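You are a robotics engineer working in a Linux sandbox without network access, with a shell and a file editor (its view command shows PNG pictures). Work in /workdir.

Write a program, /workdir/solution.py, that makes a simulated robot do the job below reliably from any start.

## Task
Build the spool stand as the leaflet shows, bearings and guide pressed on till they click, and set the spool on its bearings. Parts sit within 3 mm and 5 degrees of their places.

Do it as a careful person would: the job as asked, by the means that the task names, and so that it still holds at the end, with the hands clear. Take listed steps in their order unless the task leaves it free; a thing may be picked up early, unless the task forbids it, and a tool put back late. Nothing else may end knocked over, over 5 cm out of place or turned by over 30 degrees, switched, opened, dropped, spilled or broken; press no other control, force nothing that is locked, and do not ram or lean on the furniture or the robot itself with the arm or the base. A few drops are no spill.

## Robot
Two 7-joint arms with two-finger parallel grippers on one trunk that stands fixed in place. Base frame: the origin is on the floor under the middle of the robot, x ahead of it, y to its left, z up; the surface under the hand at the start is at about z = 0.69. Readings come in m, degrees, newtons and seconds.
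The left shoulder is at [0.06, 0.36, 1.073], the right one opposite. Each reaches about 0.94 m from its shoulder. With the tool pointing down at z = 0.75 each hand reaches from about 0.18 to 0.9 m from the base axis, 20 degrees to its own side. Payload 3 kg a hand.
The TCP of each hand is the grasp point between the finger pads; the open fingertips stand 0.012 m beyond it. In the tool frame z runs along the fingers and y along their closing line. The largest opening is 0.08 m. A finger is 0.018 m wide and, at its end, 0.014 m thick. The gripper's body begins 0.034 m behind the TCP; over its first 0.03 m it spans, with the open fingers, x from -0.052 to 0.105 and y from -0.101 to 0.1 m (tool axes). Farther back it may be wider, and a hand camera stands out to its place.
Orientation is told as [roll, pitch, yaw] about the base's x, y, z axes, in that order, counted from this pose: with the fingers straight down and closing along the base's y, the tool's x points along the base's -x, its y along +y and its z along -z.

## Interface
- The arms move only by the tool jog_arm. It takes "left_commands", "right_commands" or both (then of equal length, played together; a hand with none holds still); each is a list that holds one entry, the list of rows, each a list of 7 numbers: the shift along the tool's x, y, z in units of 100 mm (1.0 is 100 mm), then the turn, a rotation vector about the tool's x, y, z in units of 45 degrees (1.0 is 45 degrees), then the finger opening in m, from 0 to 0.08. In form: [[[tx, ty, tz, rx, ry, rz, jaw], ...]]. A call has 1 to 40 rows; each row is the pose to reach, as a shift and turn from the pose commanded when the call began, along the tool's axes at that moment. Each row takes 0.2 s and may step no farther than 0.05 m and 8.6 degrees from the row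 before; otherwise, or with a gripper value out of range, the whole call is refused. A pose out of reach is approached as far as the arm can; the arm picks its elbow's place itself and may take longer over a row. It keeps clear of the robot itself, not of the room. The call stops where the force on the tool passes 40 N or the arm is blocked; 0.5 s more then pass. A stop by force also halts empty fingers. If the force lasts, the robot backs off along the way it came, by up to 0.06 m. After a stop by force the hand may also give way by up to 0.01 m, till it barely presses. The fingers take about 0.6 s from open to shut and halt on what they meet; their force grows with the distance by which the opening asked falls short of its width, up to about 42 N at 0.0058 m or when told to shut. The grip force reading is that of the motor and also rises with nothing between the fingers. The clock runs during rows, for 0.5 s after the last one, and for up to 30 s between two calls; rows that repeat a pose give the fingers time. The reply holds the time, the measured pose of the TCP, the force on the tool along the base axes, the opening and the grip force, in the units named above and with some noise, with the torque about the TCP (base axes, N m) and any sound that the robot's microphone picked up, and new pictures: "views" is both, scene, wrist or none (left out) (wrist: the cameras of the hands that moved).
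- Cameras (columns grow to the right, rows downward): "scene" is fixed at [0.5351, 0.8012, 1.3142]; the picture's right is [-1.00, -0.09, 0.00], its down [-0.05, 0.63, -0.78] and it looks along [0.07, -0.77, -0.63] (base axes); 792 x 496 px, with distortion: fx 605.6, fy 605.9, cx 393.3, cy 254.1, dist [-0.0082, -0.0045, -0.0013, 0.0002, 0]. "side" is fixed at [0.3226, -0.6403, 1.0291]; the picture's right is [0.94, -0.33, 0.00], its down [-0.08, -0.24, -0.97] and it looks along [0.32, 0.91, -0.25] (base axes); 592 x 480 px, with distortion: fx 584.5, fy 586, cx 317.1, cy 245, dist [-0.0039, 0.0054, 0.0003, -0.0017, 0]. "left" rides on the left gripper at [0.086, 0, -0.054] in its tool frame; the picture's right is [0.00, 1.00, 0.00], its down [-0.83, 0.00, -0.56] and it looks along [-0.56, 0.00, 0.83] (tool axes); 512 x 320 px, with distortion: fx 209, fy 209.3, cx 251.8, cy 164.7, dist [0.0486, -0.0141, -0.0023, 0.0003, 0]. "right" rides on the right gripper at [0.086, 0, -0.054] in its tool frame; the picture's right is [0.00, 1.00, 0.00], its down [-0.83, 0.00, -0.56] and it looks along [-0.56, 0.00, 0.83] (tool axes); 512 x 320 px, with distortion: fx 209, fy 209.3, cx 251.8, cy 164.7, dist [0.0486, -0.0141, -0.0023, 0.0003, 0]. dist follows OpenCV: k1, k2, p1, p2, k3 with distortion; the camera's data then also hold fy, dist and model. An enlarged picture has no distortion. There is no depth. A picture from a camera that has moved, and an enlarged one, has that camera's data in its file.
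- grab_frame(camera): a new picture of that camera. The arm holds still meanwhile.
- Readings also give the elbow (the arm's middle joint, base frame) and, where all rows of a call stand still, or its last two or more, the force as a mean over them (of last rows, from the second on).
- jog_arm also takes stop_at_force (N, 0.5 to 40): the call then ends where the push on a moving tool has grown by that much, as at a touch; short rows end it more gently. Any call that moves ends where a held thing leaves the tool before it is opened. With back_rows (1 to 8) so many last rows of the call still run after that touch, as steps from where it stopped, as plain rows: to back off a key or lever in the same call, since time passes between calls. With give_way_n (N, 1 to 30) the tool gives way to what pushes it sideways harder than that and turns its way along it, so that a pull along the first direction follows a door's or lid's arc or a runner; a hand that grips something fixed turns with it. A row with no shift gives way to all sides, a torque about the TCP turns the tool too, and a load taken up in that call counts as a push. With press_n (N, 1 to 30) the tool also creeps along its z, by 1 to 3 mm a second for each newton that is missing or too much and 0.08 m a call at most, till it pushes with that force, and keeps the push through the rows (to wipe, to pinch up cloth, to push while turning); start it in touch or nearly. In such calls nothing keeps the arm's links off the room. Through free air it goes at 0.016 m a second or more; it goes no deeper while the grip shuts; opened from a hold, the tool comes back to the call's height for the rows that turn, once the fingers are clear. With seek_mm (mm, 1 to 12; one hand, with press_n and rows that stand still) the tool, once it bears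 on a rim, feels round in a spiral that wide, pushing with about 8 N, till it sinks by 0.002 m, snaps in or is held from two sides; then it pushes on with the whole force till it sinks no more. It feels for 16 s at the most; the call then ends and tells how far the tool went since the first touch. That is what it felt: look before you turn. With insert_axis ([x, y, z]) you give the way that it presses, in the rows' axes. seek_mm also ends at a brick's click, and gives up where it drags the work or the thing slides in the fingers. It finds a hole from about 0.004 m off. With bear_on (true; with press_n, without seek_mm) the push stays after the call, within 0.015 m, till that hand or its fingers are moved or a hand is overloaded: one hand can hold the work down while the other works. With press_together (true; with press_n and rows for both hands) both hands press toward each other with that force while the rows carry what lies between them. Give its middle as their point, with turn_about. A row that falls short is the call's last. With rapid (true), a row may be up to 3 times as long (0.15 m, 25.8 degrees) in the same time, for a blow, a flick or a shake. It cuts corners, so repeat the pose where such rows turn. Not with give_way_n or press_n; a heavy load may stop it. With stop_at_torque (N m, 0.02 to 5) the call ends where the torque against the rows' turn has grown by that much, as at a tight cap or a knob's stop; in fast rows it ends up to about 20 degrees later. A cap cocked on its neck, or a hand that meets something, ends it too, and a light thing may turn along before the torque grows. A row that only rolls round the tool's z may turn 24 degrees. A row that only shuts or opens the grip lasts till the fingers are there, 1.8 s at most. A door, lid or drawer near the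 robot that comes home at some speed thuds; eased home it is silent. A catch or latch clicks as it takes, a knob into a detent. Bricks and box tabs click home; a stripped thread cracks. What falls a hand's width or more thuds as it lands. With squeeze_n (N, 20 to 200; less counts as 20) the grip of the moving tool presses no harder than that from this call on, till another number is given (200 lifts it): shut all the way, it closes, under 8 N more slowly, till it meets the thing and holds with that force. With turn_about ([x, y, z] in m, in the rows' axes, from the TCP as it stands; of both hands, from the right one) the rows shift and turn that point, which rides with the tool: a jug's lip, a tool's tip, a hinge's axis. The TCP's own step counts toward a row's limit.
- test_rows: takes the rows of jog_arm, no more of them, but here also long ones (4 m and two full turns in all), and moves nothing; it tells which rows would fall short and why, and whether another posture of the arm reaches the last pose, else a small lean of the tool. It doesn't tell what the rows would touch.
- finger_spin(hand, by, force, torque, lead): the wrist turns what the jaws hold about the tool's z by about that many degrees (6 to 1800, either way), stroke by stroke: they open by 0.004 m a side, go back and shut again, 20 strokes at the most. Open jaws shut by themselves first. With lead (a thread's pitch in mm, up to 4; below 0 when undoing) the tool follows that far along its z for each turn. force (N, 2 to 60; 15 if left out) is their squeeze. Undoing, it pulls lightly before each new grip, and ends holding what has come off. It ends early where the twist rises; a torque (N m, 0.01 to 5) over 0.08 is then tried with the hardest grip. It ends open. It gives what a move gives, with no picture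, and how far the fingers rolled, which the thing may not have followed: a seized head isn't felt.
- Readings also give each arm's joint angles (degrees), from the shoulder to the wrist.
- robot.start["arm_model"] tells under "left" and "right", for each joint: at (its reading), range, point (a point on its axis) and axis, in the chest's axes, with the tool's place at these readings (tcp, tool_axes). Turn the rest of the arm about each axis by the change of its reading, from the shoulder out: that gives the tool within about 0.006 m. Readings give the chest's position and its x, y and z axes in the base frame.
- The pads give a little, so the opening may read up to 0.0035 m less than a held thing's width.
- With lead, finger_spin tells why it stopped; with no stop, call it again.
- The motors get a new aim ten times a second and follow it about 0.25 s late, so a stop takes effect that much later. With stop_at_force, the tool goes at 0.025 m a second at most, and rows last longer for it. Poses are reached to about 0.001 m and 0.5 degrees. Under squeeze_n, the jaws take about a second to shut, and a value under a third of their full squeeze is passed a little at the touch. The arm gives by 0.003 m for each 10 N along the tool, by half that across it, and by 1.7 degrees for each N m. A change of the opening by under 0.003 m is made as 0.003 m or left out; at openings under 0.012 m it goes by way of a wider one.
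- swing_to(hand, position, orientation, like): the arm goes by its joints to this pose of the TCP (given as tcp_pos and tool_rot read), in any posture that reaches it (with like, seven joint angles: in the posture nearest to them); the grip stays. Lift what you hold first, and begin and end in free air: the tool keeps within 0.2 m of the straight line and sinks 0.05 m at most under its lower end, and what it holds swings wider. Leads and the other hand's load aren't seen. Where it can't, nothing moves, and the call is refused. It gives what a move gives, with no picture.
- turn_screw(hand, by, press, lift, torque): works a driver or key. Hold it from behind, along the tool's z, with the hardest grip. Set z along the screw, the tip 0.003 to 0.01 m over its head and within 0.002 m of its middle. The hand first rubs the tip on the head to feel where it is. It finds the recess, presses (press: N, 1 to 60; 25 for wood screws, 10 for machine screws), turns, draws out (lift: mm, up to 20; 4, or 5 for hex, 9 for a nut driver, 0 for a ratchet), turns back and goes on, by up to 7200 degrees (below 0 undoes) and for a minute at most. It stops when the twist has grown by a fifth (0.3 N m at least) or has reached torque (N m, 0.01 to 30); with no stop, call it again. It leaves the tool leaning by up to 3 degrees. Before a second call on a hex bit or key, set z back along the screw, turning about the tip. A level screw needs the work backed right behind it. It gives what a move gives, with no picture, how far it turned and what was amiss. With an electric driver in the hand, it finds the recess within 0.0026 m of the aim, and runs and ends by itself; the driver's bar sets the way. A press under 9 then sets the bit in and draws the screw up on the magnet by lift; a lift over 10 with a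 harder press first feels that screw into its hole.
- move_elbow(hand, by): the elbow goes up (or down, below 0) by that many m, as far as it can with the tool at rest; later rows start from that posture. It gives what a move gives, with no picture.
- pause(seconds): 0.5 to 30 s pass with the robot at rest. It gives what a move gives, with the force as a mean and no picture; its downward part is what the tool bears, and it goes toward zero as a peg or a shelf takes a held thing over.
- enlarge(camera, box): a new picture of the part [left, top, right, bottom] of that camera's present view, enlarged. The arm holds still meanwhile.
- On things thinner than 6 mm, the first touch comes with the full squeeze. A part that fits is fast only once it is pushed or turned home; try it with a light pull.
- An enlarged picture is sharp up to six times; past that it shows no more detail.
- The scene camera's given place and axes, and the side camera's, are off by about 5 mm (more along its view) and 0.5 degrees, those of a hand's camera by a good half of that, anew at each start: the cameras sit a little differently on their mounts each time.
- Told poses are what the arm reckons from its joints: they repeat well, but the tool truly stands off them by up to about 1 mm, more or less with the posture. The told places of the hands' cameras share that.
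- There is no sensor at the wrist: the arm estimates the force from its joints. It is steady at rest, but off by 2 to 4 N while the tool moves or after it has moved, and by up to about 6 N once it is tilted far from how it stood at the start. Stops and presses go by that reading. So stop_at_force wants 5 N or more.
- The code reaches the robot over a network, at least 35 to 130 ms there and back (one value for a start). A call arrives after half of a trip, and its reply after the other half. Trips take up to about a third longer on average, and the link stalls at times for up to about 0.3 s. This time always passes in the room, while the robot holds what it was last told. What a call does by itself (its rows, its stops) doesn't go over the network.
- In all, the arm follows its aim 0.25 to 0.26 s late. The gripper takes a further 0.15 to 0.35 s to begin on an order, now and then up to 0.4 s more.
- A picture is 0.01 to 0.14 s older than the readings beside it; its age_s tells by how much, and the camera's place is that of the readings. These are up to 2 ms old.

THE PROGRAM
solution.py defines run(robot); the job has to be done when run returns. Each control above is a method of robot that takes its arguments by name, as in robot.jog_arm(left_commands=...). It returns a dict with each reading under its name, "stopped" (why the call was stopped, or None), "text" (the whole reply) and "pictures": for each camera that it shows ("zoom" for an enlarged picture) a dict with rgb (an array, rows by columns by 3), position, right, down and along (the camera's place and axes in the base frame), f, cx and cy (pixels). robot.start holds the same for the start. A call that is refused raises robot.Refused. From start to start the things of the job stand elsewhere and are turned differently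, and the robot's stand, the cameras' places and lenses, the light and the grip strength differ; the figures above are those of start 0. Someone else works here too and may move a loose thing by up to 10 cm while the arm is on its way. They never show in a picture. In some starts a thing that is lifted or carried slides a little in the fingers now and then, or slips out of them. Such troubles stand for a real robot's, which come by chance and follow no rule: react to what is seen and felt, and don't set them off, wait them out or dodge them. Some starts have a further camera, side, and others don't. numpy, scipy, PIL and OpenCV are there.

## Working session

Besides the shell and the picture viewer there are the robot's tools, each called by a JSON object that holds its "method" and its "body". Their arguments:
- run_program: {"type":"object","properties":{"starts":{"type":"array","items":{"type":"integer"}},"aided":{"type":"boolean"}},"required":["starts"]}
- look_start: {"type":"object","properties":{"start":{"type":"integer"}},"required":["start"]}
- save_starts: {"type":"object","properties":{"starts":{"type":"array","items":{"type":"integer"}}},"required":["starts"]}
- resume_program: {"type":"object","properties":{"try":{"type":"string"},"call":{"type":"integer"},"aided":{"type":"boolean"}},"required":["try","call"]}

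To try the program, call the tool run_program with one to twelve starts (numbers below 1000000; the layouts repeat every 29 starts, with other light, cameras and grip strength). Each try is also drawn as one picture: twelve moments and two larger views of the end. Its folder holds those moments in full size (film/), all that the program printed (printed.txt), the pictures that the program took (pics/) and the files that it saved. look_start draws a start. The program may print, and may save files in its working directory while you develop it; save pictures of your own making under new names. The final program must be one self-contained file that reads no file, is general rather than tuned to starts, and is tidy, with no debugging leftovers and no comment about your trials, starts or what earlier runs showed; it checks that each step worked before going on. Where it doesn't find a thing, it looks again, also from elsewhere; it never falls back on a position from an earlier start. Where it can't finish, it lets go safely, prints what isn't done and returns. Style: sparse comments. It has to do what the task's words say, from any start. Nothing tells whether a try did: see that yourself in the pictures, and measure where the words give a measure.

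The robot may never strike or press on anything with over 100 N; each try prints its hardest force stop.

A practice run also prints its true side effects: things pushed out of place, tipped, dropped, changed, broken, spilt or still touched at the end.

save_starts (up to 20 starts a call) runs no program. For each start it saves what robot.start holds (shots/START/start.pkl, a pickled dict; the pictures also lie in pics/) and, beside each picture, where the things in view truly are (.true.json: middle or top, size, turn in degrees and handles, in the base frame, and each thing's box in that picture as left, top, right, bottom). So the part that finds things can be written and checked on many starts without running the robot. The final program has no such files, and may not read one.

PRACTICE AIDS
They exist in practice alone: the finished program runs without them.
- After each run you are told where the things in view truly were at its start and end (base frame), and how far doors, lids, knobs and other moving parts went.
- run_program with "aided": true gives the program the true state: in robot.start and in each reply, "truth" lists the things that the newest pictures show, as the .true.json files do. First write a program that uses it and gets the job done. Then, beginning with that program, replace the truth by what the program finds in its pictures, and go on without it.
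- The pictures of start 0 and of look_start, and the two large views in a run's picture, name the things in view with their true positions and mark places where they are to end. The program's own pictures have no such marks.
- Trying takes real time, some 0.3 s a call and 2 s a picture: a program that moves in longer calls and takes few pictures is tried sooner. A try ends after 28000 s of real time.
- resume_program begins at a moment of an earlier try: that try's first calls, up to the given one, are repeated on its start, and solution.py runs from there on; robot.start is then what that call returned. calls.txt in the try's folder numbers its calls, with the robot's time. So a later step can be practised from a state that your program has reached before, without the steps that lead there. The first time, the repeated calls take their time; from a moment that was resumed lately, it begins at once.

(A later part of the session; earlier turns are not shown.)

```bash
cd /workdir; ls; ls src dev; wc -l src/*; cat src/a_geom.py src/b_vision.py
```

```text
dev
pics
runs
shots
solution.py
src
start0
tools_summary.py
dev:
ba.pkl
cal1.py
cal2.py
col.py
geo1.py
geo2.py
geo3.py
geo4.py
hooks.py
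last.sh
leaflets.pkl
lib.py
lib0.py
mk.sh
mont.py
mounts.pkl
rooms.pkl
t1.py
t_plan.py
t_plan2.py
t_survey.py
x_bear.py
x_drag.py
x_frame.py
x_ins.py
x_look.py
x_survey.py

src:
a_geom.py
b_vision.py
c_arm.py
d_room.py
e_survey.py
f_hands.py
g_push.py
  112 src/a_geom.py
  250 src/b_vision.py
  167 src/c_arm.py
  103 src/d_room.py
  125 src/e_survey.py
  124 src/f_hands.py
   60 src/g_push.py
  941 total
import itertools

import cv2
import numpy as np
from scipy.ndimage import gaussian_filter1d
from scipy.spatial import ConvexHull, cKDTree
from scipy.spatial.transform import Rotation

MM, TABLE = 0.001, 0.69
X, Y, UP = np.eye(3)


class Trouble(Exception):
    """A step did not work; the caller may look again and retry."""


# ---------------------------------------------------------------- poses (4 x 4)

def pose(rot=None, pos=(0, 0, 0)):
    out = np.eye(4)
    if rot is not None:
        out[:3, :3] = rot
    out[:3, 3] = pos
    return out


def shift(x, y, z):
    return pose(None, (x, y, z))


def turn(axis, degrees):
    axis = np.eye(3)["xyz".index(axis)] if isinstance(axis, str) else unit(axis)
    return pose(Rotation.from_rotvec(axis * np.radians(degrees)).as_matrix())


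def facing(x, z, pos):
    return pose(np.stack([x, np.cross(z, x), z], 1), pos)


def twist(x):
    return pose(Rotation.from_rotvec(x[3:]).as_matrix(), x[:3])


def untwist(p):
    return np.r_[p[:3, 3], Rotation.from_matrix(p[:3, :3]).as_rotvec()]


def inv(p):
    return pose(p[:3, :3].T, -p[:3, :3].T @ p[:3, 3])


def put(p, points):
    return np.asarray(points) @ p[:3, :3].T + p[:3, 3]


def unit(v):
    v = np.asarray(v, float)
    return v / np.maximum(np.linalg.norm(v, axis=-1, keepdims=True), 1e-12)


def heading(degrees):
    return np.array([np.cos(np.radians(degrees)), np.sin(np.radians(degrees)), 0.0])


def bearing_of(v):
    return float(np.degrees(np.arctan2(v[1], v[0])))


def wrap(degrees):
    return (degrees + 180) % 360 - 180


def flat(x, y, z, yaw):
    return shift(x, y, z) @ turn("z", yaw)


def raised(p, height):
    return shift(0, 0, height) @ p


def apart(a, b):
    d = untwist(inv(a) @ b)
    return float(np.linalg.norm(d[:3])), float(np.degrees(np.linalg.norm(d[3:])))


def between(a, b, t):
    rot = a[:3, :3] @ twist(untwist(inv(a) @ b) * t)[:3, :3]
    return pose(rot, a[:3, 3] * (1 - t) + b[:3, 3] * t)


def stepped(poses, step):
    """The way through these poses, after the first, in steps of at most this length and 7 degrees."""
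    path = []
    for a, b in zip(poses, poses[1:]):
        far, turned = apart(a, b)
        count = int(max(far / step, turned / 7)) + 1
        path += [between(a, b, (k + 1) / count) for k in range(count)]
    return path


DOWN = pose(np.diag([-1.0, 1.0, -1.0]))
FLIP = turn("z", 180)
CAMERA = pose(np.array([[0, -0.8273, -0.5617], [1, 0, 0], [0, -0.5617, 0.8273]]), (0.086, 0, -0.054))
CAMERA[:3, :3] = Rotation.from_matrix(CAMERA[:3, :3]).as_matrix()


def hold(point, yaw, lean=0):
    """Tool pose at a point: fingers down, camera toward yaw + 180, the hand leaning toward yaw."""
    return flat(*point, yaw) @ turn("y", lean) @ DOWN


OPEN, STRETCHED = 0.08, 40
# ---------------------------------------------------------------- pictures and edge fitting

def tint(rgb, name):
    """How strongly pixels show a part's colour: about 0 on the table, 1 on the part."""
    r, g, b = (rgb[..., k] + 6.0 for k in range(3))
    if name == "orange":
        glare = np.interp(r, (200, 245), (1, 1.9))
        return np.minimum(glare * np.minimum((r - g) / (r + g) / 0.26, (r - b) / (r + b) / 0.40), 1.1)
    if name == "blue":
        return np.minimum((b - r) / (b + r) / 0.30, (b - g) / (b + g) / 0.14)
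    if name == "teal":
        return np.minimum(np.minimum((g - r) / (g + r), (b - r) / (b + r)) / 0.28, 1.3 + (g - b) / (g + b) / 0.15)
    if name == "purple":
        return np.minimum((r - g) / (r + g) / 0.16, (b - g) / (b + g) / 0.24)
    raise ValueError(name)


class Picture:
    """An undistorted, white-balanced picture from a hand's camera."""

    def __init__(self, raw, hand, mount, white=(1, 1, 1)):
        self.rgb = (raw["rgb"] / np.asarray(white)).astype(np.float32)
        self.f, self.centre = raw["f"], np.array([raw["cx"], raw["cy"]])
        self.size = np.array(self.rgb.shape[1::-1])
        self.hand, self.mount, self.hidden = hand, mount, np.zeros(self.rgb.shape[:2], np.uint8)

    @property
    def camera(self):
        return self.hand @ self.mount

    def project(self, points):
        q = put(inv(self.camera), points)
        return q[..., :2] / np.maximum(q[..., 2:], 1e-3) * self.f + self.centre

    def ray(self, uv):
        d = (np.asarray(uv, float) - self.centre) / self.f
        return unit(np.concatenate([d, np.ones_like(d[..., :1])], -1)) @ self.camera[:3, :3].T

    def on_level(self, uv, z):
        eye, d = self.camera[:3, 3], self.ray(uv)
        return eye + d * (z - eye[2]) / d[..., 2:]

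    def sample(self, uv, image=None):
        image, spots = self.rgb if image is None else image, np.reshape(uv, (-1, 2)).astype(np.float32)
        table = np.concatenate([spots, np.zeros((1024 - len(spots) % 1024, 2), np.float32)]).reshape(-1, 1024, 2)
        values = cv2.remap(image, table, None, cv2.INTER_LINEAR, borderMode=cv2.BORDER_REPLICATE)
        return values.reshape(-1, *image.shape[2:])[:len(spots)].reshape(*np.shape(uv)[:-1], *image.shape[2:])

    def hide(self, points):
        cv2.fillConvexPoly(self.hidden, cv2.convexHull(self.project(points).clip(-9e3, 9e3).astype(np.int32)), 1)

    def hide_fingers(self, jaw):
        for side in (-1, 1):
            for zs, ys in (((-0.008, 0.013), (-0.001, 0.016)), ((-0.035, -0.006), (0.005, 0.03))):
                self.hide(put(self.hand, [(x, side * (jaw / 2 + y), z) for x in (-0.012, 0.012) for y in ys for z in zs]))

    def shows(self, uv, margin=0):
        return ((uv > margin) & (uv < self.size - 1 - margin)).all(-1) & (self.sample(uv, self.hidden) == 0)


class Shape:
    """Sample points on a part's edges, each with the normals of the two faces that meet there.

    An OUTLINE is a silhouette of the part's colour. On a face that looks at the camera, a STEP is
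    where it gets darker, and a HOLE where it does so within the part's colour."""
    OUTLINE, HOLE, STEP = range(3)

    def __init__(self, colour=None):
        self.colour, self.rows = colour, []

    def line(self, a, b, face, other, kind, step):
        a, b = np.asarray(a, float), np.asarray(b, float)
        n = max(1, int(round(np.linalg.norm(b - a) / step)))
        for t in (np.arange(n) + 0.5) / n:
            self.rows.append(np.r_[a + (b - a) * t, unit(b - a), face, other, kind])

    def loop(self, corners, z, face, kind, step, at=np.eye(4), outward=1):
        rot = at[:3, :3]
        for a, b in zip(corners, np.roll(corners, -1, 0)):
            d = unit(np.subtract(b, a)) * outward
            self.line(put(at, [*a, z]), put(at, [*b, z]), rot @ [0, 0, face], rot @ [d[1], -d[0], 0], kind, step)

    def prism(self, corners, z0, z1, step, at=np.eye(4)):
        self.loop(corners, z1, 1, self.OUTLINE, step, at)
        self.loop(corners, z0, -1, self.OUTLINE, step, at)
        sides = [at[:3, :3] @ [d[1], -d[0], 0] for d in unit(np.roll(corners, -1, 0) - corners)]
        for corner, face, other in zip(corners, sides, np.roll(sides, 1, 0)):
            self.line(put(at, [*corner, z0]), put(at, [*corner, z1]), face, other, self.OUTLINE, step / 2)

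    def ring(self, radius, z, face, kind, n, at=np.eye(4), outward=1):
        for a in np.arange(n) * 360 / n:
            out, rot = heading(a), at[:3, :3]
            self.rows.append(np.r_[put(at, out * radius + UP * z), rot @ heading(a + 90), rot @ UP * face,
                                   rot @ out * outward, kind])

    def points(self, at):
        return put(at, np.array(self.rows)[:, :3])

    def seen_from(self, eye):
        rows = np.array(self.rows)
        point, along, face, other, kind = rows[:, :3], rows[:, 3:6], rows[:, 6:9], rows[:, 9:12], rows[:, 12]
        view = unit(eye - point)
        a, b = (view * face).sum(1), (view * other).sum(1)
        show = np.where(kind == self.OUTLINE, a * b < 0, a > 0.1)
        out = np.where((kind == self.OUTLINE)[:, None], face + other, other)
        return point[show], along[show], out[show], kind[show]


def find_edges(picture, shape, at, reach):
    """Image edges within reach (m) of the shape's own: model points, pixels, normals, and how many were due."""
    point, along, out, kind = shape.seen_from(put(inv(at), picture.camera[:3, 3]))
    uv = picture.project(put(at, point))
    keep = picture.shows(uv, 5)
    point, along, out, kind, uv = (a[keep] for a in (point, along, out, kind, uv))
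    if not len(point):
        return point, uv, uv, 0
    tangent = unit(picture.project(put(at, point + along * 1e-4)) - uv)
    normal = tangent[:, ::-1] * [-1, 1]
    normal *= np.where(((picture.project(put(at, point + out * 1e-4)) - uv) * normal).sum(1) < 0, -1, 1)[:, None]
    span = np.maximum(reach * picture.f / np.linalg.norm(put(at, point) - picture.camera[:3, 3], axis=1), 1.5)
    s = np.arange(-np.ceil(span.max()) - 4, np.ceil(span.max()) + 4.1, 0.5)
    line = uv[:, None] + s[None, :, None] * normal[:, None]
    profile = sum(picture.sample(line + k * tangent[:, None]) for k in (-2, -1, 0, 1, 2)) / 5
    slope = gaussian_filter1d(profile, 1.8, axis=1, order=1) * 2
    smooth = gaussian_filter1d(profile, 1.5, axis=1)
    inner, outer = np.roll(smooth, 5, 1), np.roll(smooth, -5, 1)
    strength = np.linalg.norm(slope, axis=-1)
    good = strength > 0.03 * np.linalg.norm(smooth, axis=-1) + 1.0
    if shape.colour:
        mine, theirs = tint(inner, shape.colour), tint(outer, shape.colour)
        coloured = (mine > 0.5) & np.where((kind == Shape.HOLE)[:, None], theirs > 0.1, theirs < mine - 0.35)
        good &= coloured | (kind == Shape.STEP)[:, None]
    good &= (outer.sum(-1) < 0.85 * inner.sum(-1)) | (kind == Shape.OUTLINE)[:, None]
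    good &= (strength >= np.roll(strength, 1, 1)) & (strength >= np.roll(strength, -1, 1)) & (abs(s) <= span[:, None])
    score = good * strength * np.exp(-0.5 * (s / span[:, None]) ** 2)
    i, rows = score.argmax(1).clip(1, len(s) - 2), np.arange(len(point))
    lo, mid, hi = strength[rows, i - 1], strength[rows, i], strength[rows, i + 1]
    offset = s[i] + 0.25 * (lo - hi) / np.minimum(lo - 2 * mid + hi, -1e-6)
    ok = score[rows, i] > 0
    return point[ok], (uv + offset[:, None] * normal)[ok], normal[ok], len(point)


def contrast(picture, shape, at, offsets, gap=0.7 * MM):
    """For each offset of the shape (in its own axes): how well its bright-to-dark steps meet the picture's."""
    rows = np.array(shape.rows)
    rows = rows[rows[:, 12] == Shape.STEP]
    light = np.log(picture.rgb.mean(-1) + 6)
    inner, outer = (picture.sample(picture.project(put(at, offsets[:, None] + rows[:, :3] + way * rows[:, 9:12])), light)
                    for way in (-gap, gap))
    return (inner - outer).clip(-0.7, 0.7).mean(1) / 0.7


def grid(*spans, step):
    return np.array(list(itertools.product(*(np.arange(-round(s / step), round(s / step) + 1) * step for s in spans))))


def misfit(picture, at, edges):
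    point, pixel, normal, _ = edges
    return ((picture.project(put(at, point)) - pixel) * normal).sum(1)


def refine(residuals, x, soft):
    """Robust Gauss-Newton steps on x, which is scaled so that its prior is 0 give or take 1."""
    for _ in range(4):
        r = residuals(x)
        jac = np.stack([(residuals(x + step) - r) / 0.01 for step in np.eye(len(x)) * 0.01], 1)
        weight = min(1, 60 / len(r)) / (soft ** 2 + r ** 2)
        x = x - np.linalg.solve(jac.T * weight @ jac + np.eye(len(x)), jac.T * weight @ r + x)
    return x


def fit(picture, shape, guess, slack, reach):
    """The part's pose from its edges, and the share of them that agree.

    slack: how far each of the guess's own six freedoms may be off (m, degrees; 0 holds it)."""
    slack, x = np.r_[slack[:3], np.radians(slack[3:])], np.zeros(6)
    scale = picture.f / np.linalg.norm(shape.points(guess).mean(0) - picture.camera[:3, 3])
    for step in (reach, reach, reach / 2, reach / 4, 0.5 * MM, 0.4 * MM):
        edges = find_edges(picture, shape, guess @ twist(x * slack), step)
        if len(edges[0]) < 8:
            return guess, 0.0
        x = refine(lambda y: misfit(picture, guess @ twist(y * slack), edges), x, max(0.5, 0.25 * step * scale))
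    at = guess @ twist(x * slack)
    return at, float((abs(misfit(picture, at, edges)) < max(1, 0.2 * MM * scale)).sum() / edges[3])


def box(x0, x1, y0, y1):
    return np.array([(x0, y0), (x1, y0), (x1, y1), (x0, y1)])


# ---------------------------------------------------------------- the parts
# Base: origin in the middle of its top, x toward the guide's socket.
# Frame: origin in the middle of its foot, half-way through the plate; y to the lobes, z along the pins.
# Bearing: origin in the middle of its upper face. Guide: origin at its foot, x through the eye.
# Spool: origin in its middle, y along its axis.

BASE_HEIGHT, BASE_OUTLINE = 0.016, box(-0.084, 0.084, -0.043, 0.043)
SLOT_X, SLOT_Y, SLOT_DEPTH, SOCKET_X = -0.012, 0.0285, 0.010, 0.070
PLATE, PIN_X, PIN_Y, PIN_TOP, BEARING_TOP = 0.008, 0.042, 0.028, 0.0135, 0.0125
EYE, SOCKET_DEPTH, SPOOL_HEIGHT = 0.067, 0.010, 0.087
LOBE = [(0.042 + 0.018 * np.cos(a), 0.032 + 0.018 * np.sin(a)) for a in np.radians(np.arange(0, 151, 15))]
FRAME_OUTLINE = np.array([(-0.06, 0), (0.06, 0), *LOBE, (0.014, 0.02), (-0.014, 0.02), *[(-x, y) for x, y in LOBE[::-1]]])
BASE_HOLES = [box(SLOT_X - 0.0603, SLOT_X + 0.0603, y - 0.0042, y + 0.0042) for y in (SLOT_Y, -SLOT_Y)]
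BASE_HOLES.append(box(SOCKET_X - 0.0052, SOCKET_X + 0.0052, -0.0052, 0.0052))


def base_shape():
    shape = Shape("blue")
    shape.prism(BASE_OUTLINE, -0.014, 0, 0.004)
    for hole in BASE_HOLES:
        shape.loop(hole, 0, 1, Shape.HOLE, 0.004, outward=-1)
    return shape


def frame_shape():
    shape = Shape("orange")
    shape.prism(FRAME_OUTLINE, -PLATE / 2, PLATE / 2, 0.003)
    return shape


def bearing_shape():
    shape = Shape()
    shape.ring(0.00586, -0.0003, 1, Shape.STEP, 24)
    shape.ring(0.00931, -0.0003, 1, Shape.STEP, 36, outward=-1)
    return shape


def circle(radius, n):
    return np.array([heading(a)[:2] * radius for a in np.arange(n) * 360 / n])


def guide_shape():
    shape = Shape("teal")
    shape.prism(box(-0.005, 0.005, -0.005, 0.005), 0, 0.055, 0.003)
    shape.prism(circle(0.011, 24), -0.005, 0.005, 0.003, facing(Y, X, (0, 0, EYE)))
    return shape


def spool_shape():
    shape = Shape("purple")
    for a in range(0, 360, 5):
        out, before, after, along = put(turn("x", 90), [heading(a + b) for b in (0, -2.5, 2.5, 90)])
        shape.line(out * 0.064 - Y * 0.018, out * 0.064 + Y * 0.018, before, after, Shape.OUTLINE, 0.003)
        for side in (-1, 1):
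            shape.rows.append(np.r_[out * 0.07 + Y * side * 0.02, along, out, -Y * side, Shape.STEP])
    return shape


BASE, FRAME, BEARING, GUIDE, SPOOL = base_shape(), frame_shape(), bearing_shape(), guide_shape(), spool_shape()
SHAPES = {"base": BASE, "frame": FRAME, "bearing": BEARING, "guide": GUIDE, "spool": SPOOL}
```

```bash
cd /workdir; cat src/c_arm.py src/d_room.py
```

```text
# ---------------------------------------------------------------- one arm

def finger_shape(jaw):
    shape, face = Shape(), (1, 0, -1)
    for side in (-1, 1):
        def y(beyond):
            return side * (jaw / 2 + beyond)
        shape.line((0.00918, y(0.0035), 0.00938), (0.00918, y(0.0085), 0.00938), face, (0, 0, -1), Shape.STEP, MM)
        shape.line((0.00918, y(0.00934), 0.008), (0.00918, y(0.00934), -0.005), face, (0, -side, 0), Shape.STEP, 1.3 * MM)
        shape.line((-0.00918, y(0.0035), -0.00533), (-0.00918, y(0.0075), -0.00533), face, (1, 0, 0), Shape.STEP, MM)
    return shape


class Arm:
    def __init__(self, robot, name, readings):
        self.robot, self.name, self.readings = robot, name, readings
        model = robot.start["arm_model"][name]
        self.zero, self.range = np.array(model["at"]), np.array(model["range"])
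        self.axes, self.points = unit(model["axis"]), np.array(model["point"])
        self.home = pose(Rotation.from_matrix(np.transpose(model["tool_axes"])).as_matrix(), model["tcp"])
        self.chest = pose(np.transpose(robot.start["chest axes"]), robot.start["chest position"])
        self.shoulder = put(self.chest, self.points[0])
        self.aim, self.jaw = self.pose, min(self.width, OPEN)
        self.mount, self.white, self.load, self.sounds = CAMERA, np.ones(3), None, ""

    def read(self, key):
        return np.array(self.readings[f"{self.name}_{key}"], float)

    @property
    def pose(self):
        rot = Rotation.from_euler("xyz", self.read("tool_rot"), degrees=True).as_matrix()
        return pose(rot, self.read("tcp_pos")) @ DOWN

    @property
    def width(self):
        return float(self.read("gripper_width"))

    def forward(self, q):
        """Tool poses, joint axes and joint points for rows of joint angles."""
        chain, axes, points = np.tile(self.chest, (len(q), 1, 1)), [], []
        for angle, axis, point in zip(np.radians(q - self.zero).T, self.axes, self.points):
            axes.append(chain[:, :3, :3] @ axis)
            points.append(chain[:, :3, :3] @ point + chain[:, :3, 3])
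            step = np.tile(np.eye(4), (len(q), 1, 1))
            step[:, :3, :3] = Rotation.from_rotvec(np.outer(angle, axis)).as_matrix()
            step[:, :3, 3] = point - step[:, :3, :3] @ point
            chain = chain @ step
        return chain @ self.home, np.stack(axes, 1), np.stack(points, 1)

    def solve(self, poses):
        """Elbow-up joint angles for tool poses, their joint points, and the room left to any limit (degrees)."""
        poses = np.array(poses).reshape(-1, 4, 4)
        q, used = np.tile([0.0, 20, 0, 100, 0, 60, 0], (len(poses), 1)), [0, 1, 3, 4, 5]
        way = poses[:, :3, 3] - 0.2 * poses[:, :3, 2] - self.shoulder
        q[:, 0] = np.degrees(np.arctan2(way[:, 1], way[:, 0])) * np.sign(self.axes[0, 2])
        for _ in range(22):
            tool, axes, points = self.forward(q)
            tip, z = tool[:, None, :3, 3], tool[:, None, :3, 2]
            error = np.concatenate([poses[:, :3, 3] - tip[:, 0], 0.3 * (poses[:, :3, 2] - z[:, 0])], 1)
            jac = np.concatenate([np.cross(axes, tip - points), 0.3 * np.cross(axes, z)], 2)[:, used]
            step = np.degrees(np.linalg.solve(jac @ jac.transpose(0, 2, 1) + 4e-4 * np.eye(5), jac @ error[..., None])[..., 0])
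            q[:, used] += step / np.maximum(abs(step).max(1, keepdims=True) / 20, 1)
            q[:, 3] = q[:, 3].clip(STRETCHED - 8, None)
        x, wanted, middle = tool[:, :3, 0], poses[:, :3, 0], self.range[6].mean()
        roll = np.degrees(np.arctan2((np.cross(x, wanted) * axes[:, 6]).sum(1), (x * wanted).sum(1)))
        q[:, 6] = middle + wrap(roll - middle)
        room = np.minimum(np.minimum(q - self.range[:, 0], self.range[:, 1] - q).min(1), q[:, 3] - STRETCHED)
        return q, points, np.where(np.linalg.norm(error, axis=1) < 0.002, room, -90)

    def follow(self, path, touching=False, **options):
        """Plays poses as rows and tells whether a touch that was asked for ended them."""
        while path:
            back = inv(self.aim)
            steps = [untwist(back @ p) for p in path[:40]]
            steps = list(itertools.takewhile(lambda s: np.linalg.norm(s[3:]) < 2.8, steps))
            rows = [[*map(float, s[:3] * 10), *map(float, np.degrees(s[3:]) / 45), float(self.jaw)] for s in steps]
            reply = self.robot.jog_arm(**{self.name + "_commands": [rows]}, **options)
            self.readings.update(reply)
            self.sounds += str(reply.get("heard") or "")
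            self.aim, path = path[len(rows) - 1], path[len(rows):]
            far, turned = apart(self.aim, self.pose)
            if reply["stopped"] or (not path and not touching and (far > 0.0018 or turned > 1.2)):
                self.aim = self.pose
            if self.load and self.width < self.held - 0.003:
                kind, self.load = self.load.kind, None
                raise Trouble(f"the {kind} slipped out of the {self.name} hand")
            if reply["stopped"]:
                if "stop_at_force" not in options:
                    raise Trouble(f"the {self.name} arm was stopped: {reply['stopped']}")
                return True
        if not touching and (far > 0.006 or turned > 4):
            raise Trouble(f"the {self.name} arm fell short")
        return False

    def move(self, *targets, step=0.035, rest=1, **options):
        path = stepped([self.aim, *targets], step)
        return self.follow(path + path[-1:] * rest, **options)

    def route(self, target, height):
        """Poses that rise, cross at this height while the joints turn evenly, and come down on the target."""
        ends = [raised(p, max(0, height - p[2, 3])) for p in (self.aim, target)]
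        q0, q1 = self.read("joint angles"), self.solve(target)[0][0]
        share = np.linspace(0, 1, int(max(abs(q1 - q0).max() / 15, apart(*ends)[0] / 0.04)) + 2)[1:-1]
        turns = self.forward(q0 + np.outer(share, q1 - q0))[0] if len(share) else []
        return [ends[0], *(pose(p[:3, :3], between(*ends, t)[:3, 3]) for p, t in zip(turns, share)), ends[1], target]

    def grip(self, jaw):
        self.jaw, self.load = jaw, None
        self.follow([self.aim] * 3, touching=True)
        return self.width

    def take(self, kind, at, low, high):
        """Shuts the fingers on a thing at this pose; their opening has to come to rest between low and high."""
        self.held = self.grip(0)
        if not low < self.held < high:
            raise Trouble(f"the {self.name} hand did not get hold of the {kind}")
        self.load = Thing(kind, inv(self.pose) @ at)

    def photo(self, points=None, margin=0.008):
        """An enlarged picture that shows these points, or the whole view."""
        view = Picture(self.robot.start["pictures"][self.name], self.pose, self.mount)
        low, high = np.zeros(2), view.size
        if points is not None:
            points = np.reshape(points, (-1, 3))
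            uv = view.project(points)
            pad = margin * view.f / np.linalg.norm(points - view.camera[:3, 3], axis=1).min()
            low, high = (uv.min(0) - pad).clip(0, view.size), (uv.max(0) + pad).clip(0, view.size)
            half = view.size * np.clip(((high - low) / view.size).max(), 1 / 6, 1) / 2
            middle = ((low + high) / 2).clip(half, view.size - half)
            low, high = middle - half, middle + half
        reply = self.robot.enlarge(camera=self.name, box=[int(round(v)) for v in (*low, *high)])
        raw = reply["pictures"]["zoom"]
        rot = Rotation.from_matrix(np.stack([raw["right"], raw["down"], raw["along"]], 1)).as_matrix()
        hand = pose(rot @ CAMERA[:3, :3].T, self.pose[:3, 3])
        picture = Picture(raw, hand, self.mount, self.white)
        picture.hide_fingers(self.width)
        return picture

    def calibrate(self):
        """Finds how the camera sits on the hand from pictures of the fingers."""
        shots = []
        for jaw in (0.03, OPEN):
            shape = finger_shape(self.grip(jaw))
            picture = self.photo(shape.points(self.pose), 0.012)
            picture.hidden[:] = 0
            shots.append((picture, shape))

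        def remount(x):
            for picture, _ in shots:
                picture.mount = shift(*x[:3] * 3 * MM) @ CAMERA @ twist(np.r_[0, 0, 0, np.radians(x[3:] * 0.3)])

        def residuals(x):
            remount(x)
            return np.concatenate([misfit(p, p.hand, e) for (p, _), e in zip(shots, found)])

        offsets = grid(0.012, 0.012, 0.012, step=MM)
        score = sum(contrast(p, shape, p.hand, offsets, MM) for p, shape in shots)
        x = np.r_[-offsets[score.argmax()] / (3 * MM), 0, 0, 0]
        for reach in (0.002, 0.0015, 0.001, 0.0005):
            remount(x)
            found = [find_edges(p, shape, p.hand, reach) for p, shape in shots]
            x = refine(residuals, x, 1.0)
        if (abs(residuals(x)) < 1).sum() < 0.5 * sum(e[3] for e in found):
            raise Trouble(f"the {self.name} camera does not show the fingers clearly")
        self.mount = shots[0][0].mount


# ---------------------------------------------------------------- what the hands have to keep off

def block(x0, x1, y0, y1, z0, z1, step=0.007):
    spans = ((x0, x1), (y0, y1), (z0, z1))
    points = np.array(list(itertools.product(*(np.linspace(a, b, int((b - a) / step) + 2) for a, b in spans))))
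    return points[np.isclose(points[:, :, None], spans).any((1, 2))]


def drum(radius, z0, z1, step=0.007):
    points = block(-radius, radius, -radius, radius, z0, z1, step)
    points[:, :2] *= np.minimum(1, radius / (np.linalg.norm(points[:, :2], axis=1, keepdims=True) + 1e-9))
    return points


PLATE_CLOUD = np.concatenate([FRAME.points(np.eye(4))[::2], block(-0.05, 0.05, 0.006, 0.014, -0.004, 0.004, 0.01)])
CLOUDS = {
    "base": block(-0.084, 0.084, -0.043, 0.043, -BASE_HEIGHT, 0, 0.009),
    "frame": np.concatenate([PLATE_CLOUD] + [drum(0.011, 0.005, 0.015) + (x, PIN_Y, 0) for x in (-PIN_X, PIN_X)]),
    "bearing": drum(0.011, -0.007, 0),
    "board": block(-0.128, 0.128, -0.02, 0.02, -0.004, 0, 0.009),
    "guide": np.concatenate([block(-0.005, 0.005, -0.005, 0.005, 0, 0.056), block(-0.005, 0.005, -0.011, 0.011, 0.056, 0.078)]),
    "spool": put(turn("x", 90), drum(0.07, -0.023, 0.023, 0.01)),
    "cradle": block(-0.05, 0.05, -0.03, 0.03, 0, 0.018, 0.009),
    "leaflet": block(0, 0, -0.23, 0.23, 0, 0.3, 0.012),
}


class Thing:
    """A thing at a pose, with the parts that are built onto it (at poses in its own axes)."""

    def __init__(self, kind, at):
        self.kind, self.at, self.parts = kind, at, []
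        self.height = at[2, 3]

    @property
    def place(self):
        return self.at[:3, 3]

    @property
    def level(self):
        return flat(*self.place[:2], self.height, bearing_of(self.at[:3, 0]))

    @property
    def cloud(self):
        return put(self.at, np.concatenate([CLOUDS[self.kind]] + [part.cloud for part in self.parts]))


def hand_boxes(jaw):
    """Boxes (low corner, high corner) round the fingers, the gripper's body and its camera."""
    boxes = [((-0.022, -0.104, -0.05), (0.022, 0.104, -0.034)), ((-0.032, -0.104, -0.105), (0.032, 0.104, -0.05)),
             ((-0.052, -0.018, -0.08), (0, 0.018, -0.036)), ((0, -0.024, -0.092), (0.107, 0.024, -0.036))]
    for inner, outer, z0, z1 in ((0, 0.015, -0.008, 0.012), (0.002, 0.022, -0.021, -0.008), (0.006, 0.029, -0.034, -0.021)):
        boxes += [((-0.01, jaw / 2 + inner, z0), (0.01, jaw / 2 + outer, z1)),
                  ((-0.01, -jaw / 2 - outer, z0), (0.01, -jaw / 2 - inner, z1))]
    return np.array(boxes)


def inset(outline, points):
    """How far points lie inside a convex outline."""
    return -(np.asarray(points)[..., :2] @ outline.equations[:, :2].T + outline.equations[:, 2]).max(-1)


class Room:
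    def __init__(self):
        self.things, self.top = [], None

    def all(self, *kinds):
        return [thing for thing in self.things if thing.kind in kinds]

    def one(self, kind):
        if not self.all(kind):
            raise Trouble(f"no {kind} is in sight")
        return self.all(kind)[0]

    def tree(self, skip=()):
        return cKDTree(np.concatenate([t.cloud for t in self.things if t not in skip] + [[(9.0, 9.0, 9.0)]]))

    def distance(self, points, things):
        """Level distance from points to the nearest of these things."""
        cloud = np.concatenate([thing.cloud for thing in things] + [[(9.0, 9.0, 9.0)]])
        return cKDTree(cloud[:, :2]).query(np.asarray(points)[..., :2])[0]

    def clearance(self, arm, poses, jaw, skip=(), limit=0.02):
        """For each tool pose, the gap (up to limit) between the things and the arm with its load; -1 out of reach."""
        poses, tree, boxes = np.array(poses).reshape(-1, 4, 4), self.tree(skip), hand_boxes(jaw)
        _, joints, room = arm.solve(poses)
        middle, half = boxes.mean(1), (boxes[:, 1] - boxes[:, 0]) / 2
        load, gaps = arm.load.cloud if arm.load else None, np.full(len(poses), -1.0)
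        for k in np.flatnonzero(room > 0):
            at, (elbow, wrist) = poses[k], joints[k, 3:5]
            balls = np.array([put(at, (0, 0, -0.125)), put(at, (0, 0, -0.2)), wrist, 0.8 * wrist + 0.2 * elbow])
            gap = (tree.query(balls, distance_upper_bound=0.11)[0] - (0.05, 0.065, 0.085, 0.07)).min()
            near = put(inv(at), tree.data[tree.query_ball_point(put(at, (0, 0, -0.045)), 0.13 + limit)])
            near = near[near[:, 2] < 0.012 + limit]
            if len(near):
                gap = min(gap, np.linalg.norm((abs(near[:, None] - middle) - half).clip(0), axis=2).min())
            if arm.load:
                gap = min(gap, tree.query(put(at, load), distance_upper_bound=limit)[0].min())
            height = put(at, middle)[:, 2] - half @ abs(at[2, :3]) - TABLE
            gaps[k] = min(gap, height[:4].min(), limit) if height[4:].min() > -0.002 else 0
        return gaps
```

```bash
cd /workdir; cat src/e_survey.py src/f_hands.py
```

```text
# ---------------------------------------------------------------- the overview

AREA = grid(0.32, 0.64, 0, step=0.004) + (0.72, 0.18, TABLE)
LEAFLET_LEAN = 27
PEGS, PEG_HEIGHT, BOARD_HEIGHT = (-0.106, -0.053, 0, 0.053), 0.019, 0.004


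def footprint(outline, gap):
    """Points inside a flat outline, and points round it at this gap."""
    points = grid(0.16, 0.16, 0, step=0.003)
    contour = (np.array(outline) / MM).astype(np.float32)
    depth = np.array([cv2.pointPolygonTest(contour, tuple(p[:2] / MM), True) for p in points]) * MM
    return tuple(p[np.linspace(0, len(p) - 1, 60).astype(int)]
                 for p in (points[(depth > 0.002) & (depth < 0.014)], points[abs(depth + gap) < 0.0015]))


def white_point(picture):
    uv = picture.project(grid(0.1, 0.25, 0, step=0.005) + (0.72, 0.25, TABLE))
    colours = picture.sample(uv)[picture.shows(uv)]
    colour = np.median(colours[colours.min(1) >= np.median(colours.min(1))], 0)
    return colour / colour.mean()


class Survey:
    """Finds the things roughly in one overview from each hand. What is found is hidden from later searches."""

    def __init__(self, pictures):
        self.pictures, self.light, self.grey, self.bare = pictures, [], [], []
        for picture in pictures:
            rgb, uv = picture.rgb, picture.project(AREA)
            light = rgb.mean(-1) / np.percentile(picture.sample(uv)[picture.shows(uv)].mean(-1), 70)
            colour = np.ptp(rgb, axis=-1) / (rgb.max(-1) + 1)
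            green = (rgb[..., 1] - rgb[..., ::2].max(-1)) / (rgb[..., 1] + 1)
            shade = 1 - light / (cv2.morphologyEx(light, cv2.MORPH_CLOSE, np.ones((35, 35))) + 0.01)
            self.light.append(light)
            self.grey.append(((shade - 0.12) / 0.15).clip(0, 1) * (colour < 0.4) * (light > 0.2))
            self.bare.append(((light > 0.55) & (shade < 0.15) & (colour < 0.16) & (green < 0.03)).astype(np.float32))
        patch = (self.look(self.bare, AREA) > 0.4).reshape(len(np.unique(AREA[:, 0])), -1).astype(np.uint8)
        _, labels, stats, _ = cv2.connectedComponentsWithStats(cv2.morphologyEx(patch, cv2.MORPH_OPEN, np.ones((3, 3))))
        self.top = ConvexHull(AREA[labels.ravel() == 1 + stats[1:, cv2.CC_STAT_AREA].argmax(), :2])
        self.area = AREA[inset(self.top, AREA) > -0.01]

    def colour(self, name):
        return [((tint(p.rgb, name) - 0.3) / 0.35).clip(0, 1) for p in self.pictures]

    def look(self, fields, points):
        total, count = 0.0, 0
        for picture, field in zip(self.pictures, fields):
            uv = picture.project(points)
            shown = picture.shows(uv)
            total, count = total + shown * picture.sample(uv, field), count + shown
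        return total / np.maximum(count, 1)

    def hide(self, thing):
        for picture in self.pictures:
            picture.hide(thing.cloud)
        return thing

    def search(self, fields, height, inside, outside, yaws, spacing=1, others=None):
        """The score and pose at which the fields cover most inside points, and (the others) fewest outside ones."""
        seeds = self.area + UP * height
        seeds = seeds[self.look(fields, seeds) > 0.4][::spacing]
        best = (0.0, None)
        for yaw in yaws if len(seeds) else ():
            score = self.look(fields, seeds[:, None] + put(turn("z", yaw), inside)).mean(1)
            hopeful = np.argsort(-score)[:100]
            score = score[hopeful] - self.look(others or fields, seeds[hopeful, None] + put(turn("z", yaw), outside)).mean(1)
            if score.max() > best[0]:
                best = (score.max(), flat(*seeds[hopeful[score.argmax()]], yaw))
        return best

    def sharpen(self, kind, *guesses):
        thing = Thing(kind, guesses[0])
        fits = [fit(p, SHAPES[kind], guess, (0.007, 0.007, 0, 0, 0, 4), 0.01) for p in self.pictures for guess in guesses]
        thing.at = max(fits, key=lambda f: f[1])[0]
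        return thing

    def spool(self):
        def arc(radius, offsets, angles):
            return np.array([(radius * np.sin(a), y, radius * np.cos(a) - 0.064) for y in offsets for a in np.radians(angles)])

        inside = arc(0.064, (-0.012, 0, 0.012), range(-110, 21, 10))
        outside = np.concatenate([arc(0.07, (-0.027, 0.027), range(-100, 21, 15)), arc(0.076, (-0.012, 0, 0.012), (-130, -120, 35, 45))])
        score, at = self.search(self.colour("purple"), 0.14, inside, outside, range(-90, 90, 4))
        if score < 0.4:
            return []
        spool = self.sharpen("spool", raised(at, -0.064))
        return [self.hide(spool), self.hide(Thing("cradle", raised(spool.level, TABLE - spool.height)))]

    def leaflet(self):
        """Found by the fine dark line along its foot."""
        lines = []
        for light in self.light:
            ridge = cv2.morphologyEx(np.log(cv2.blur(light, (3, 1)) + 0.03), cv2.MORPH_BLACKHAT, np.ones((7, 1)))
            lines.append((ridge / 0.05).clip(0, 1) * (light > 0.5))
        foot = grid(0, 0.21, 0, step=0.007)
        score, at = self.search(lines, 0, foot, foot - 0.012 * X, range(-25, 26), 3)
        return [self.hide(Thing("leaflet", at @ turn("y", LEAFLET_LEAN)))] if score > 0.3 else []

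    def base(self):
        score, at = self.search(self.colour("blue"), 0.009, *footprint(BASE_OUTLINE, 0.012), range(0, 180, 5), 3)
        if score < 0.3:
            return []
        at = raised(at, BASE_HEIGHT - 0.009)
        return [self.sharpen("base", at, at @ FLIP)]

    def frames(self, count):
        found, marks = [], footprint(FRAME_OUTLINE - (0, 0.01), 0.009)
        for _ in range(count):
            score, at = self.search(self.colour("orange"), PLATE / 2, *marks, range(0, 360, 6))
            if score > 0.4:
                found.append(self.hide(self.sharpen("frame", at @ shift(0, -0.01, 0))))
        return found

    def board(self):
        marks = footprint(box(-0.128, 0.128, -0.02, 0.02), 0.008)
        score, at = self.search(self.grey, BOARD_HEIGHT, *marks, range(-180, 0, 2), 2, [1 - bare for bare in self.bare])
        return [Thing("board", at)] if score > 0.3 else []

    def guide(self, yaw):
        post = np.array([(0, 0, z) for z in np.arange(-0.045, 0.008, 0.003)])
        score, at = self.search(self.colour("teal"), EYE, post, np.array([(0, 0, 0.03), (0, 0, -0.08)]), [yaw])
        return [Thing("guide", at @ shift(0, 0, BOARD_HEIGHT - EYE))] if score > 0.4 else []


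# ---------------------------------------------------------------- looking, reaching, picking, pressing

REST = {"left": hold((0.45, 0.5, 1.0), 0), "right": hold((0.42, -0.48, 1.02), 0)}
OVERVIEW = {"left": (0.52, 0.24, 1.06), "right": (0.52, -0.12, 1.06)}
AGREEMENT = {"base": 0.35, "frame": 0.45, "bearing": 0.5, "guide": 0.3, "spool": 0.3}


def round_grasps(middle, depth):
    """Grasps from all round on an upright cylinder, whose middle comes this far beyond the TCP."""
    return [hold(middle, yaw, lean) @ shift(0, 0, -depth) for lean in (0, 7, -7, 14, 22) for yaw in range(0, 360, 15)]


def spot_bearing(picture, at, spans, step):
    """Where within these spans of a pose the picture shows a bearing, if it does."""
    offsets = grid(*spans, step=step)
    score = contrast(picture, BEARING, at, offsets)
    return at @ shift(*offsets[score.argmax()]) if score.max() > 0.55 else None


class Hands:
    def __init__(self, robot):
        readings = dict(robot.start)
        self.left, self.right = Arm(robot, "left", readings), Arm(robot, "right", readings)
        self.room = Room()

    def best(self, arm, poses, jaw, skip=(), least=0.003):
        """The index of the tool pose that is best for coming down on: clear, well within reach and upright."""
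        poses = np.array(poses)
        gaps = self.room.clearance(arm, [raised(p, h) for h in (0, 0.025, 0.05) for p in poses], jaw, skip)
        gaps = gaps.reshape(3, -1).min(0)
        q, _, room = arm.solve(poses)
        cost = (np.degrees(np.arccos((-poses[:, 2, 2]).clip(-1, 1))) + 0.02 * abs(q[:, 6] - arm.read("joint angles")[6])
                + 1.2 * (18 - room).clip(0) + 3000 * (0.013 - gaps).clip(0))
        if gaps.max() < least:
            raise Trouble(f"the {arm.name} hand has no room there")
        return int(np.where(gaps < least, np.inf, cost).argmin())

    def travel(self, arm, target, jaw=None):
        """To the target, crossing at the lowest height at which the hand and its load clear everything."""
        widest = max(arm.width, jaw or 0)
        below = 0.012 if arm.load is None else max(0.012, -min(put(p, arm.load.cloud)[:, 2].min() - p[2, 3] for p in (arm.aim, target)))
        for height in np.arange(TABLE + 0.032 + below, 1.12, 0.015):
            route = arm.route(target, height)
            if self.room.clearance(arm, [route[0], *stepped(route[:-1], 0.015)], widest).min() > 0.011:
                if jaw is not None:
                    arm.move(route[0], rest=0, touching=True)
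                    arm.jaw = jaw
                arm.move(*route, rest=2)
                return
        raise Trouble(f"the {arm.name} arm finds no clear way")

    def photo(self, arm, points, margin):
        picture = arm.photo(points, margin)
        if arm.load:
            picture.hide(put(picture.hand, arm.load.cloud))
        return picture

    def see(self, arm, thing, reach=0.012):
        """Corrects the pose of a resting thing from a close picture."""
        shape, at = SHAPES[thing.kind], thing.level
        picture = self.photo(arm, shape.points(at), reach + 0.004)
        for part in thing.parts if thing.kind == "base" else ():
            picture.hide(put(at, part.cloud))
        if thing.kind == "bearing":
            at, reach = spot_bearing(picture, at, (reach, reach, 0), 0.7 * MM), 0.0015
        share = 0
        if at is not None:
            at, share = fit(picture, shape, at, (reach / 2, reach / 2, MM, 0.4, 0.4, 4 * (thing.kind != "bearing")), reach)
        if share < AGREEMENT[thing.kind]:
            raise Trouble(f"the {thing.kind} is not where it was")
        thing.at = at

    def see_load(self, arm):
        """Corrects the pose of what the hand holds. The pads keep it square to their closing line."""
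        load, shape = arm.load, SHAPES[arm.load.kind]
        picture = arm.photo(shape.points(arm.pose @ load.at), 0.012)
        at, across = picture.hand @ load.at, abs(load.at[1, :3])
        slack, reach = np.r_[0.003 - 0.002 * across, 1 + 2.5 * across], 0.007
        if load.kind == "bearing":
            at, reach = spot_bearing(picture, at, (0.004, 0.004, 0.003), 0.7 * MM), 0.0015
            slack[5] = 0
        share = 0
        if at is not None:
            at, share = fit(picture, shape, at, slack, reach)
        if share < AGREEMENT[load.kind]:
            raise Trouble(f"the {load.kind} does not sit as it should in the {arm.name} hand")
        load.at = inv(picture.hand) @ at

    def lower(self, arm, target, force=10, step=0.004):
        """Goes down until it touches. Returns how far above the target the hand ends."""
        arm.move(target, step=step, stop_at_force=force)
        return arm.pose[2, 3] - target[2, 3]

    def pick(self, thing, grasps, jaw, widths, beside=()):
        """The left hand takes a thing by the best of these grasps (in the thing's axes) and lifts it."""
        arm = self.left
        grasp = grasps[self.best(arm, [thing.level @ g for g in grasps], jaw, [thing, *beside])]
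        hover = thing.cloud[:, 2].max() + 0.03 - (thing.level @ grasp)[2, 3]
        self.travel(arm, raised(thing.level @ grasp, hover), jaw)
        self.see(arm, thing)
        arm.move(raised(thing.level @ grasp, hover - 0.008))
        if self.lower(arm, thing.level @ grasp) > 0.0025:
            raise Trouble(f"the fingers touched something on their way to the {thing.kind}")
        arm.take(thing.kind, thing.level, *widths)
        self.room.things.remove(thing)
        arm.move(raised(arm.aim, 0.03), step=0.006)

    def let_go(self, arm, jaw, rise=0.03):
        arm.grip(jaw)
        arm.move(raised(arm.aim, rise), step=0.01)

    def press(self, top, yaws, force, skip):
        """Presses on a part with the fingertips. Returns whether it clicked, and how far above top it stayed."""
        arm, tools = self.left, [hold(top + UP * 0.012, yaw) for yaw in yaws]
        tool = tools[self.best(arm, tools, 0.012, skip)]
        self.travel(arm, raised(tool, 0.024), 0.012)
        arm.sounds = ""
        arm.move(raised(tool, 0.012), step=0.004, stop_at_force=force)
        beyond = 0.004 + force * 0.0004
        left_over = self.lower(arm, raised(tool, -beyond), force, MM) - beyond
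        arm.move(raised(tool, 0.03), step=0.01)
        return "snap" in arm.sounds or "click" in arm.sounds, left_over
```

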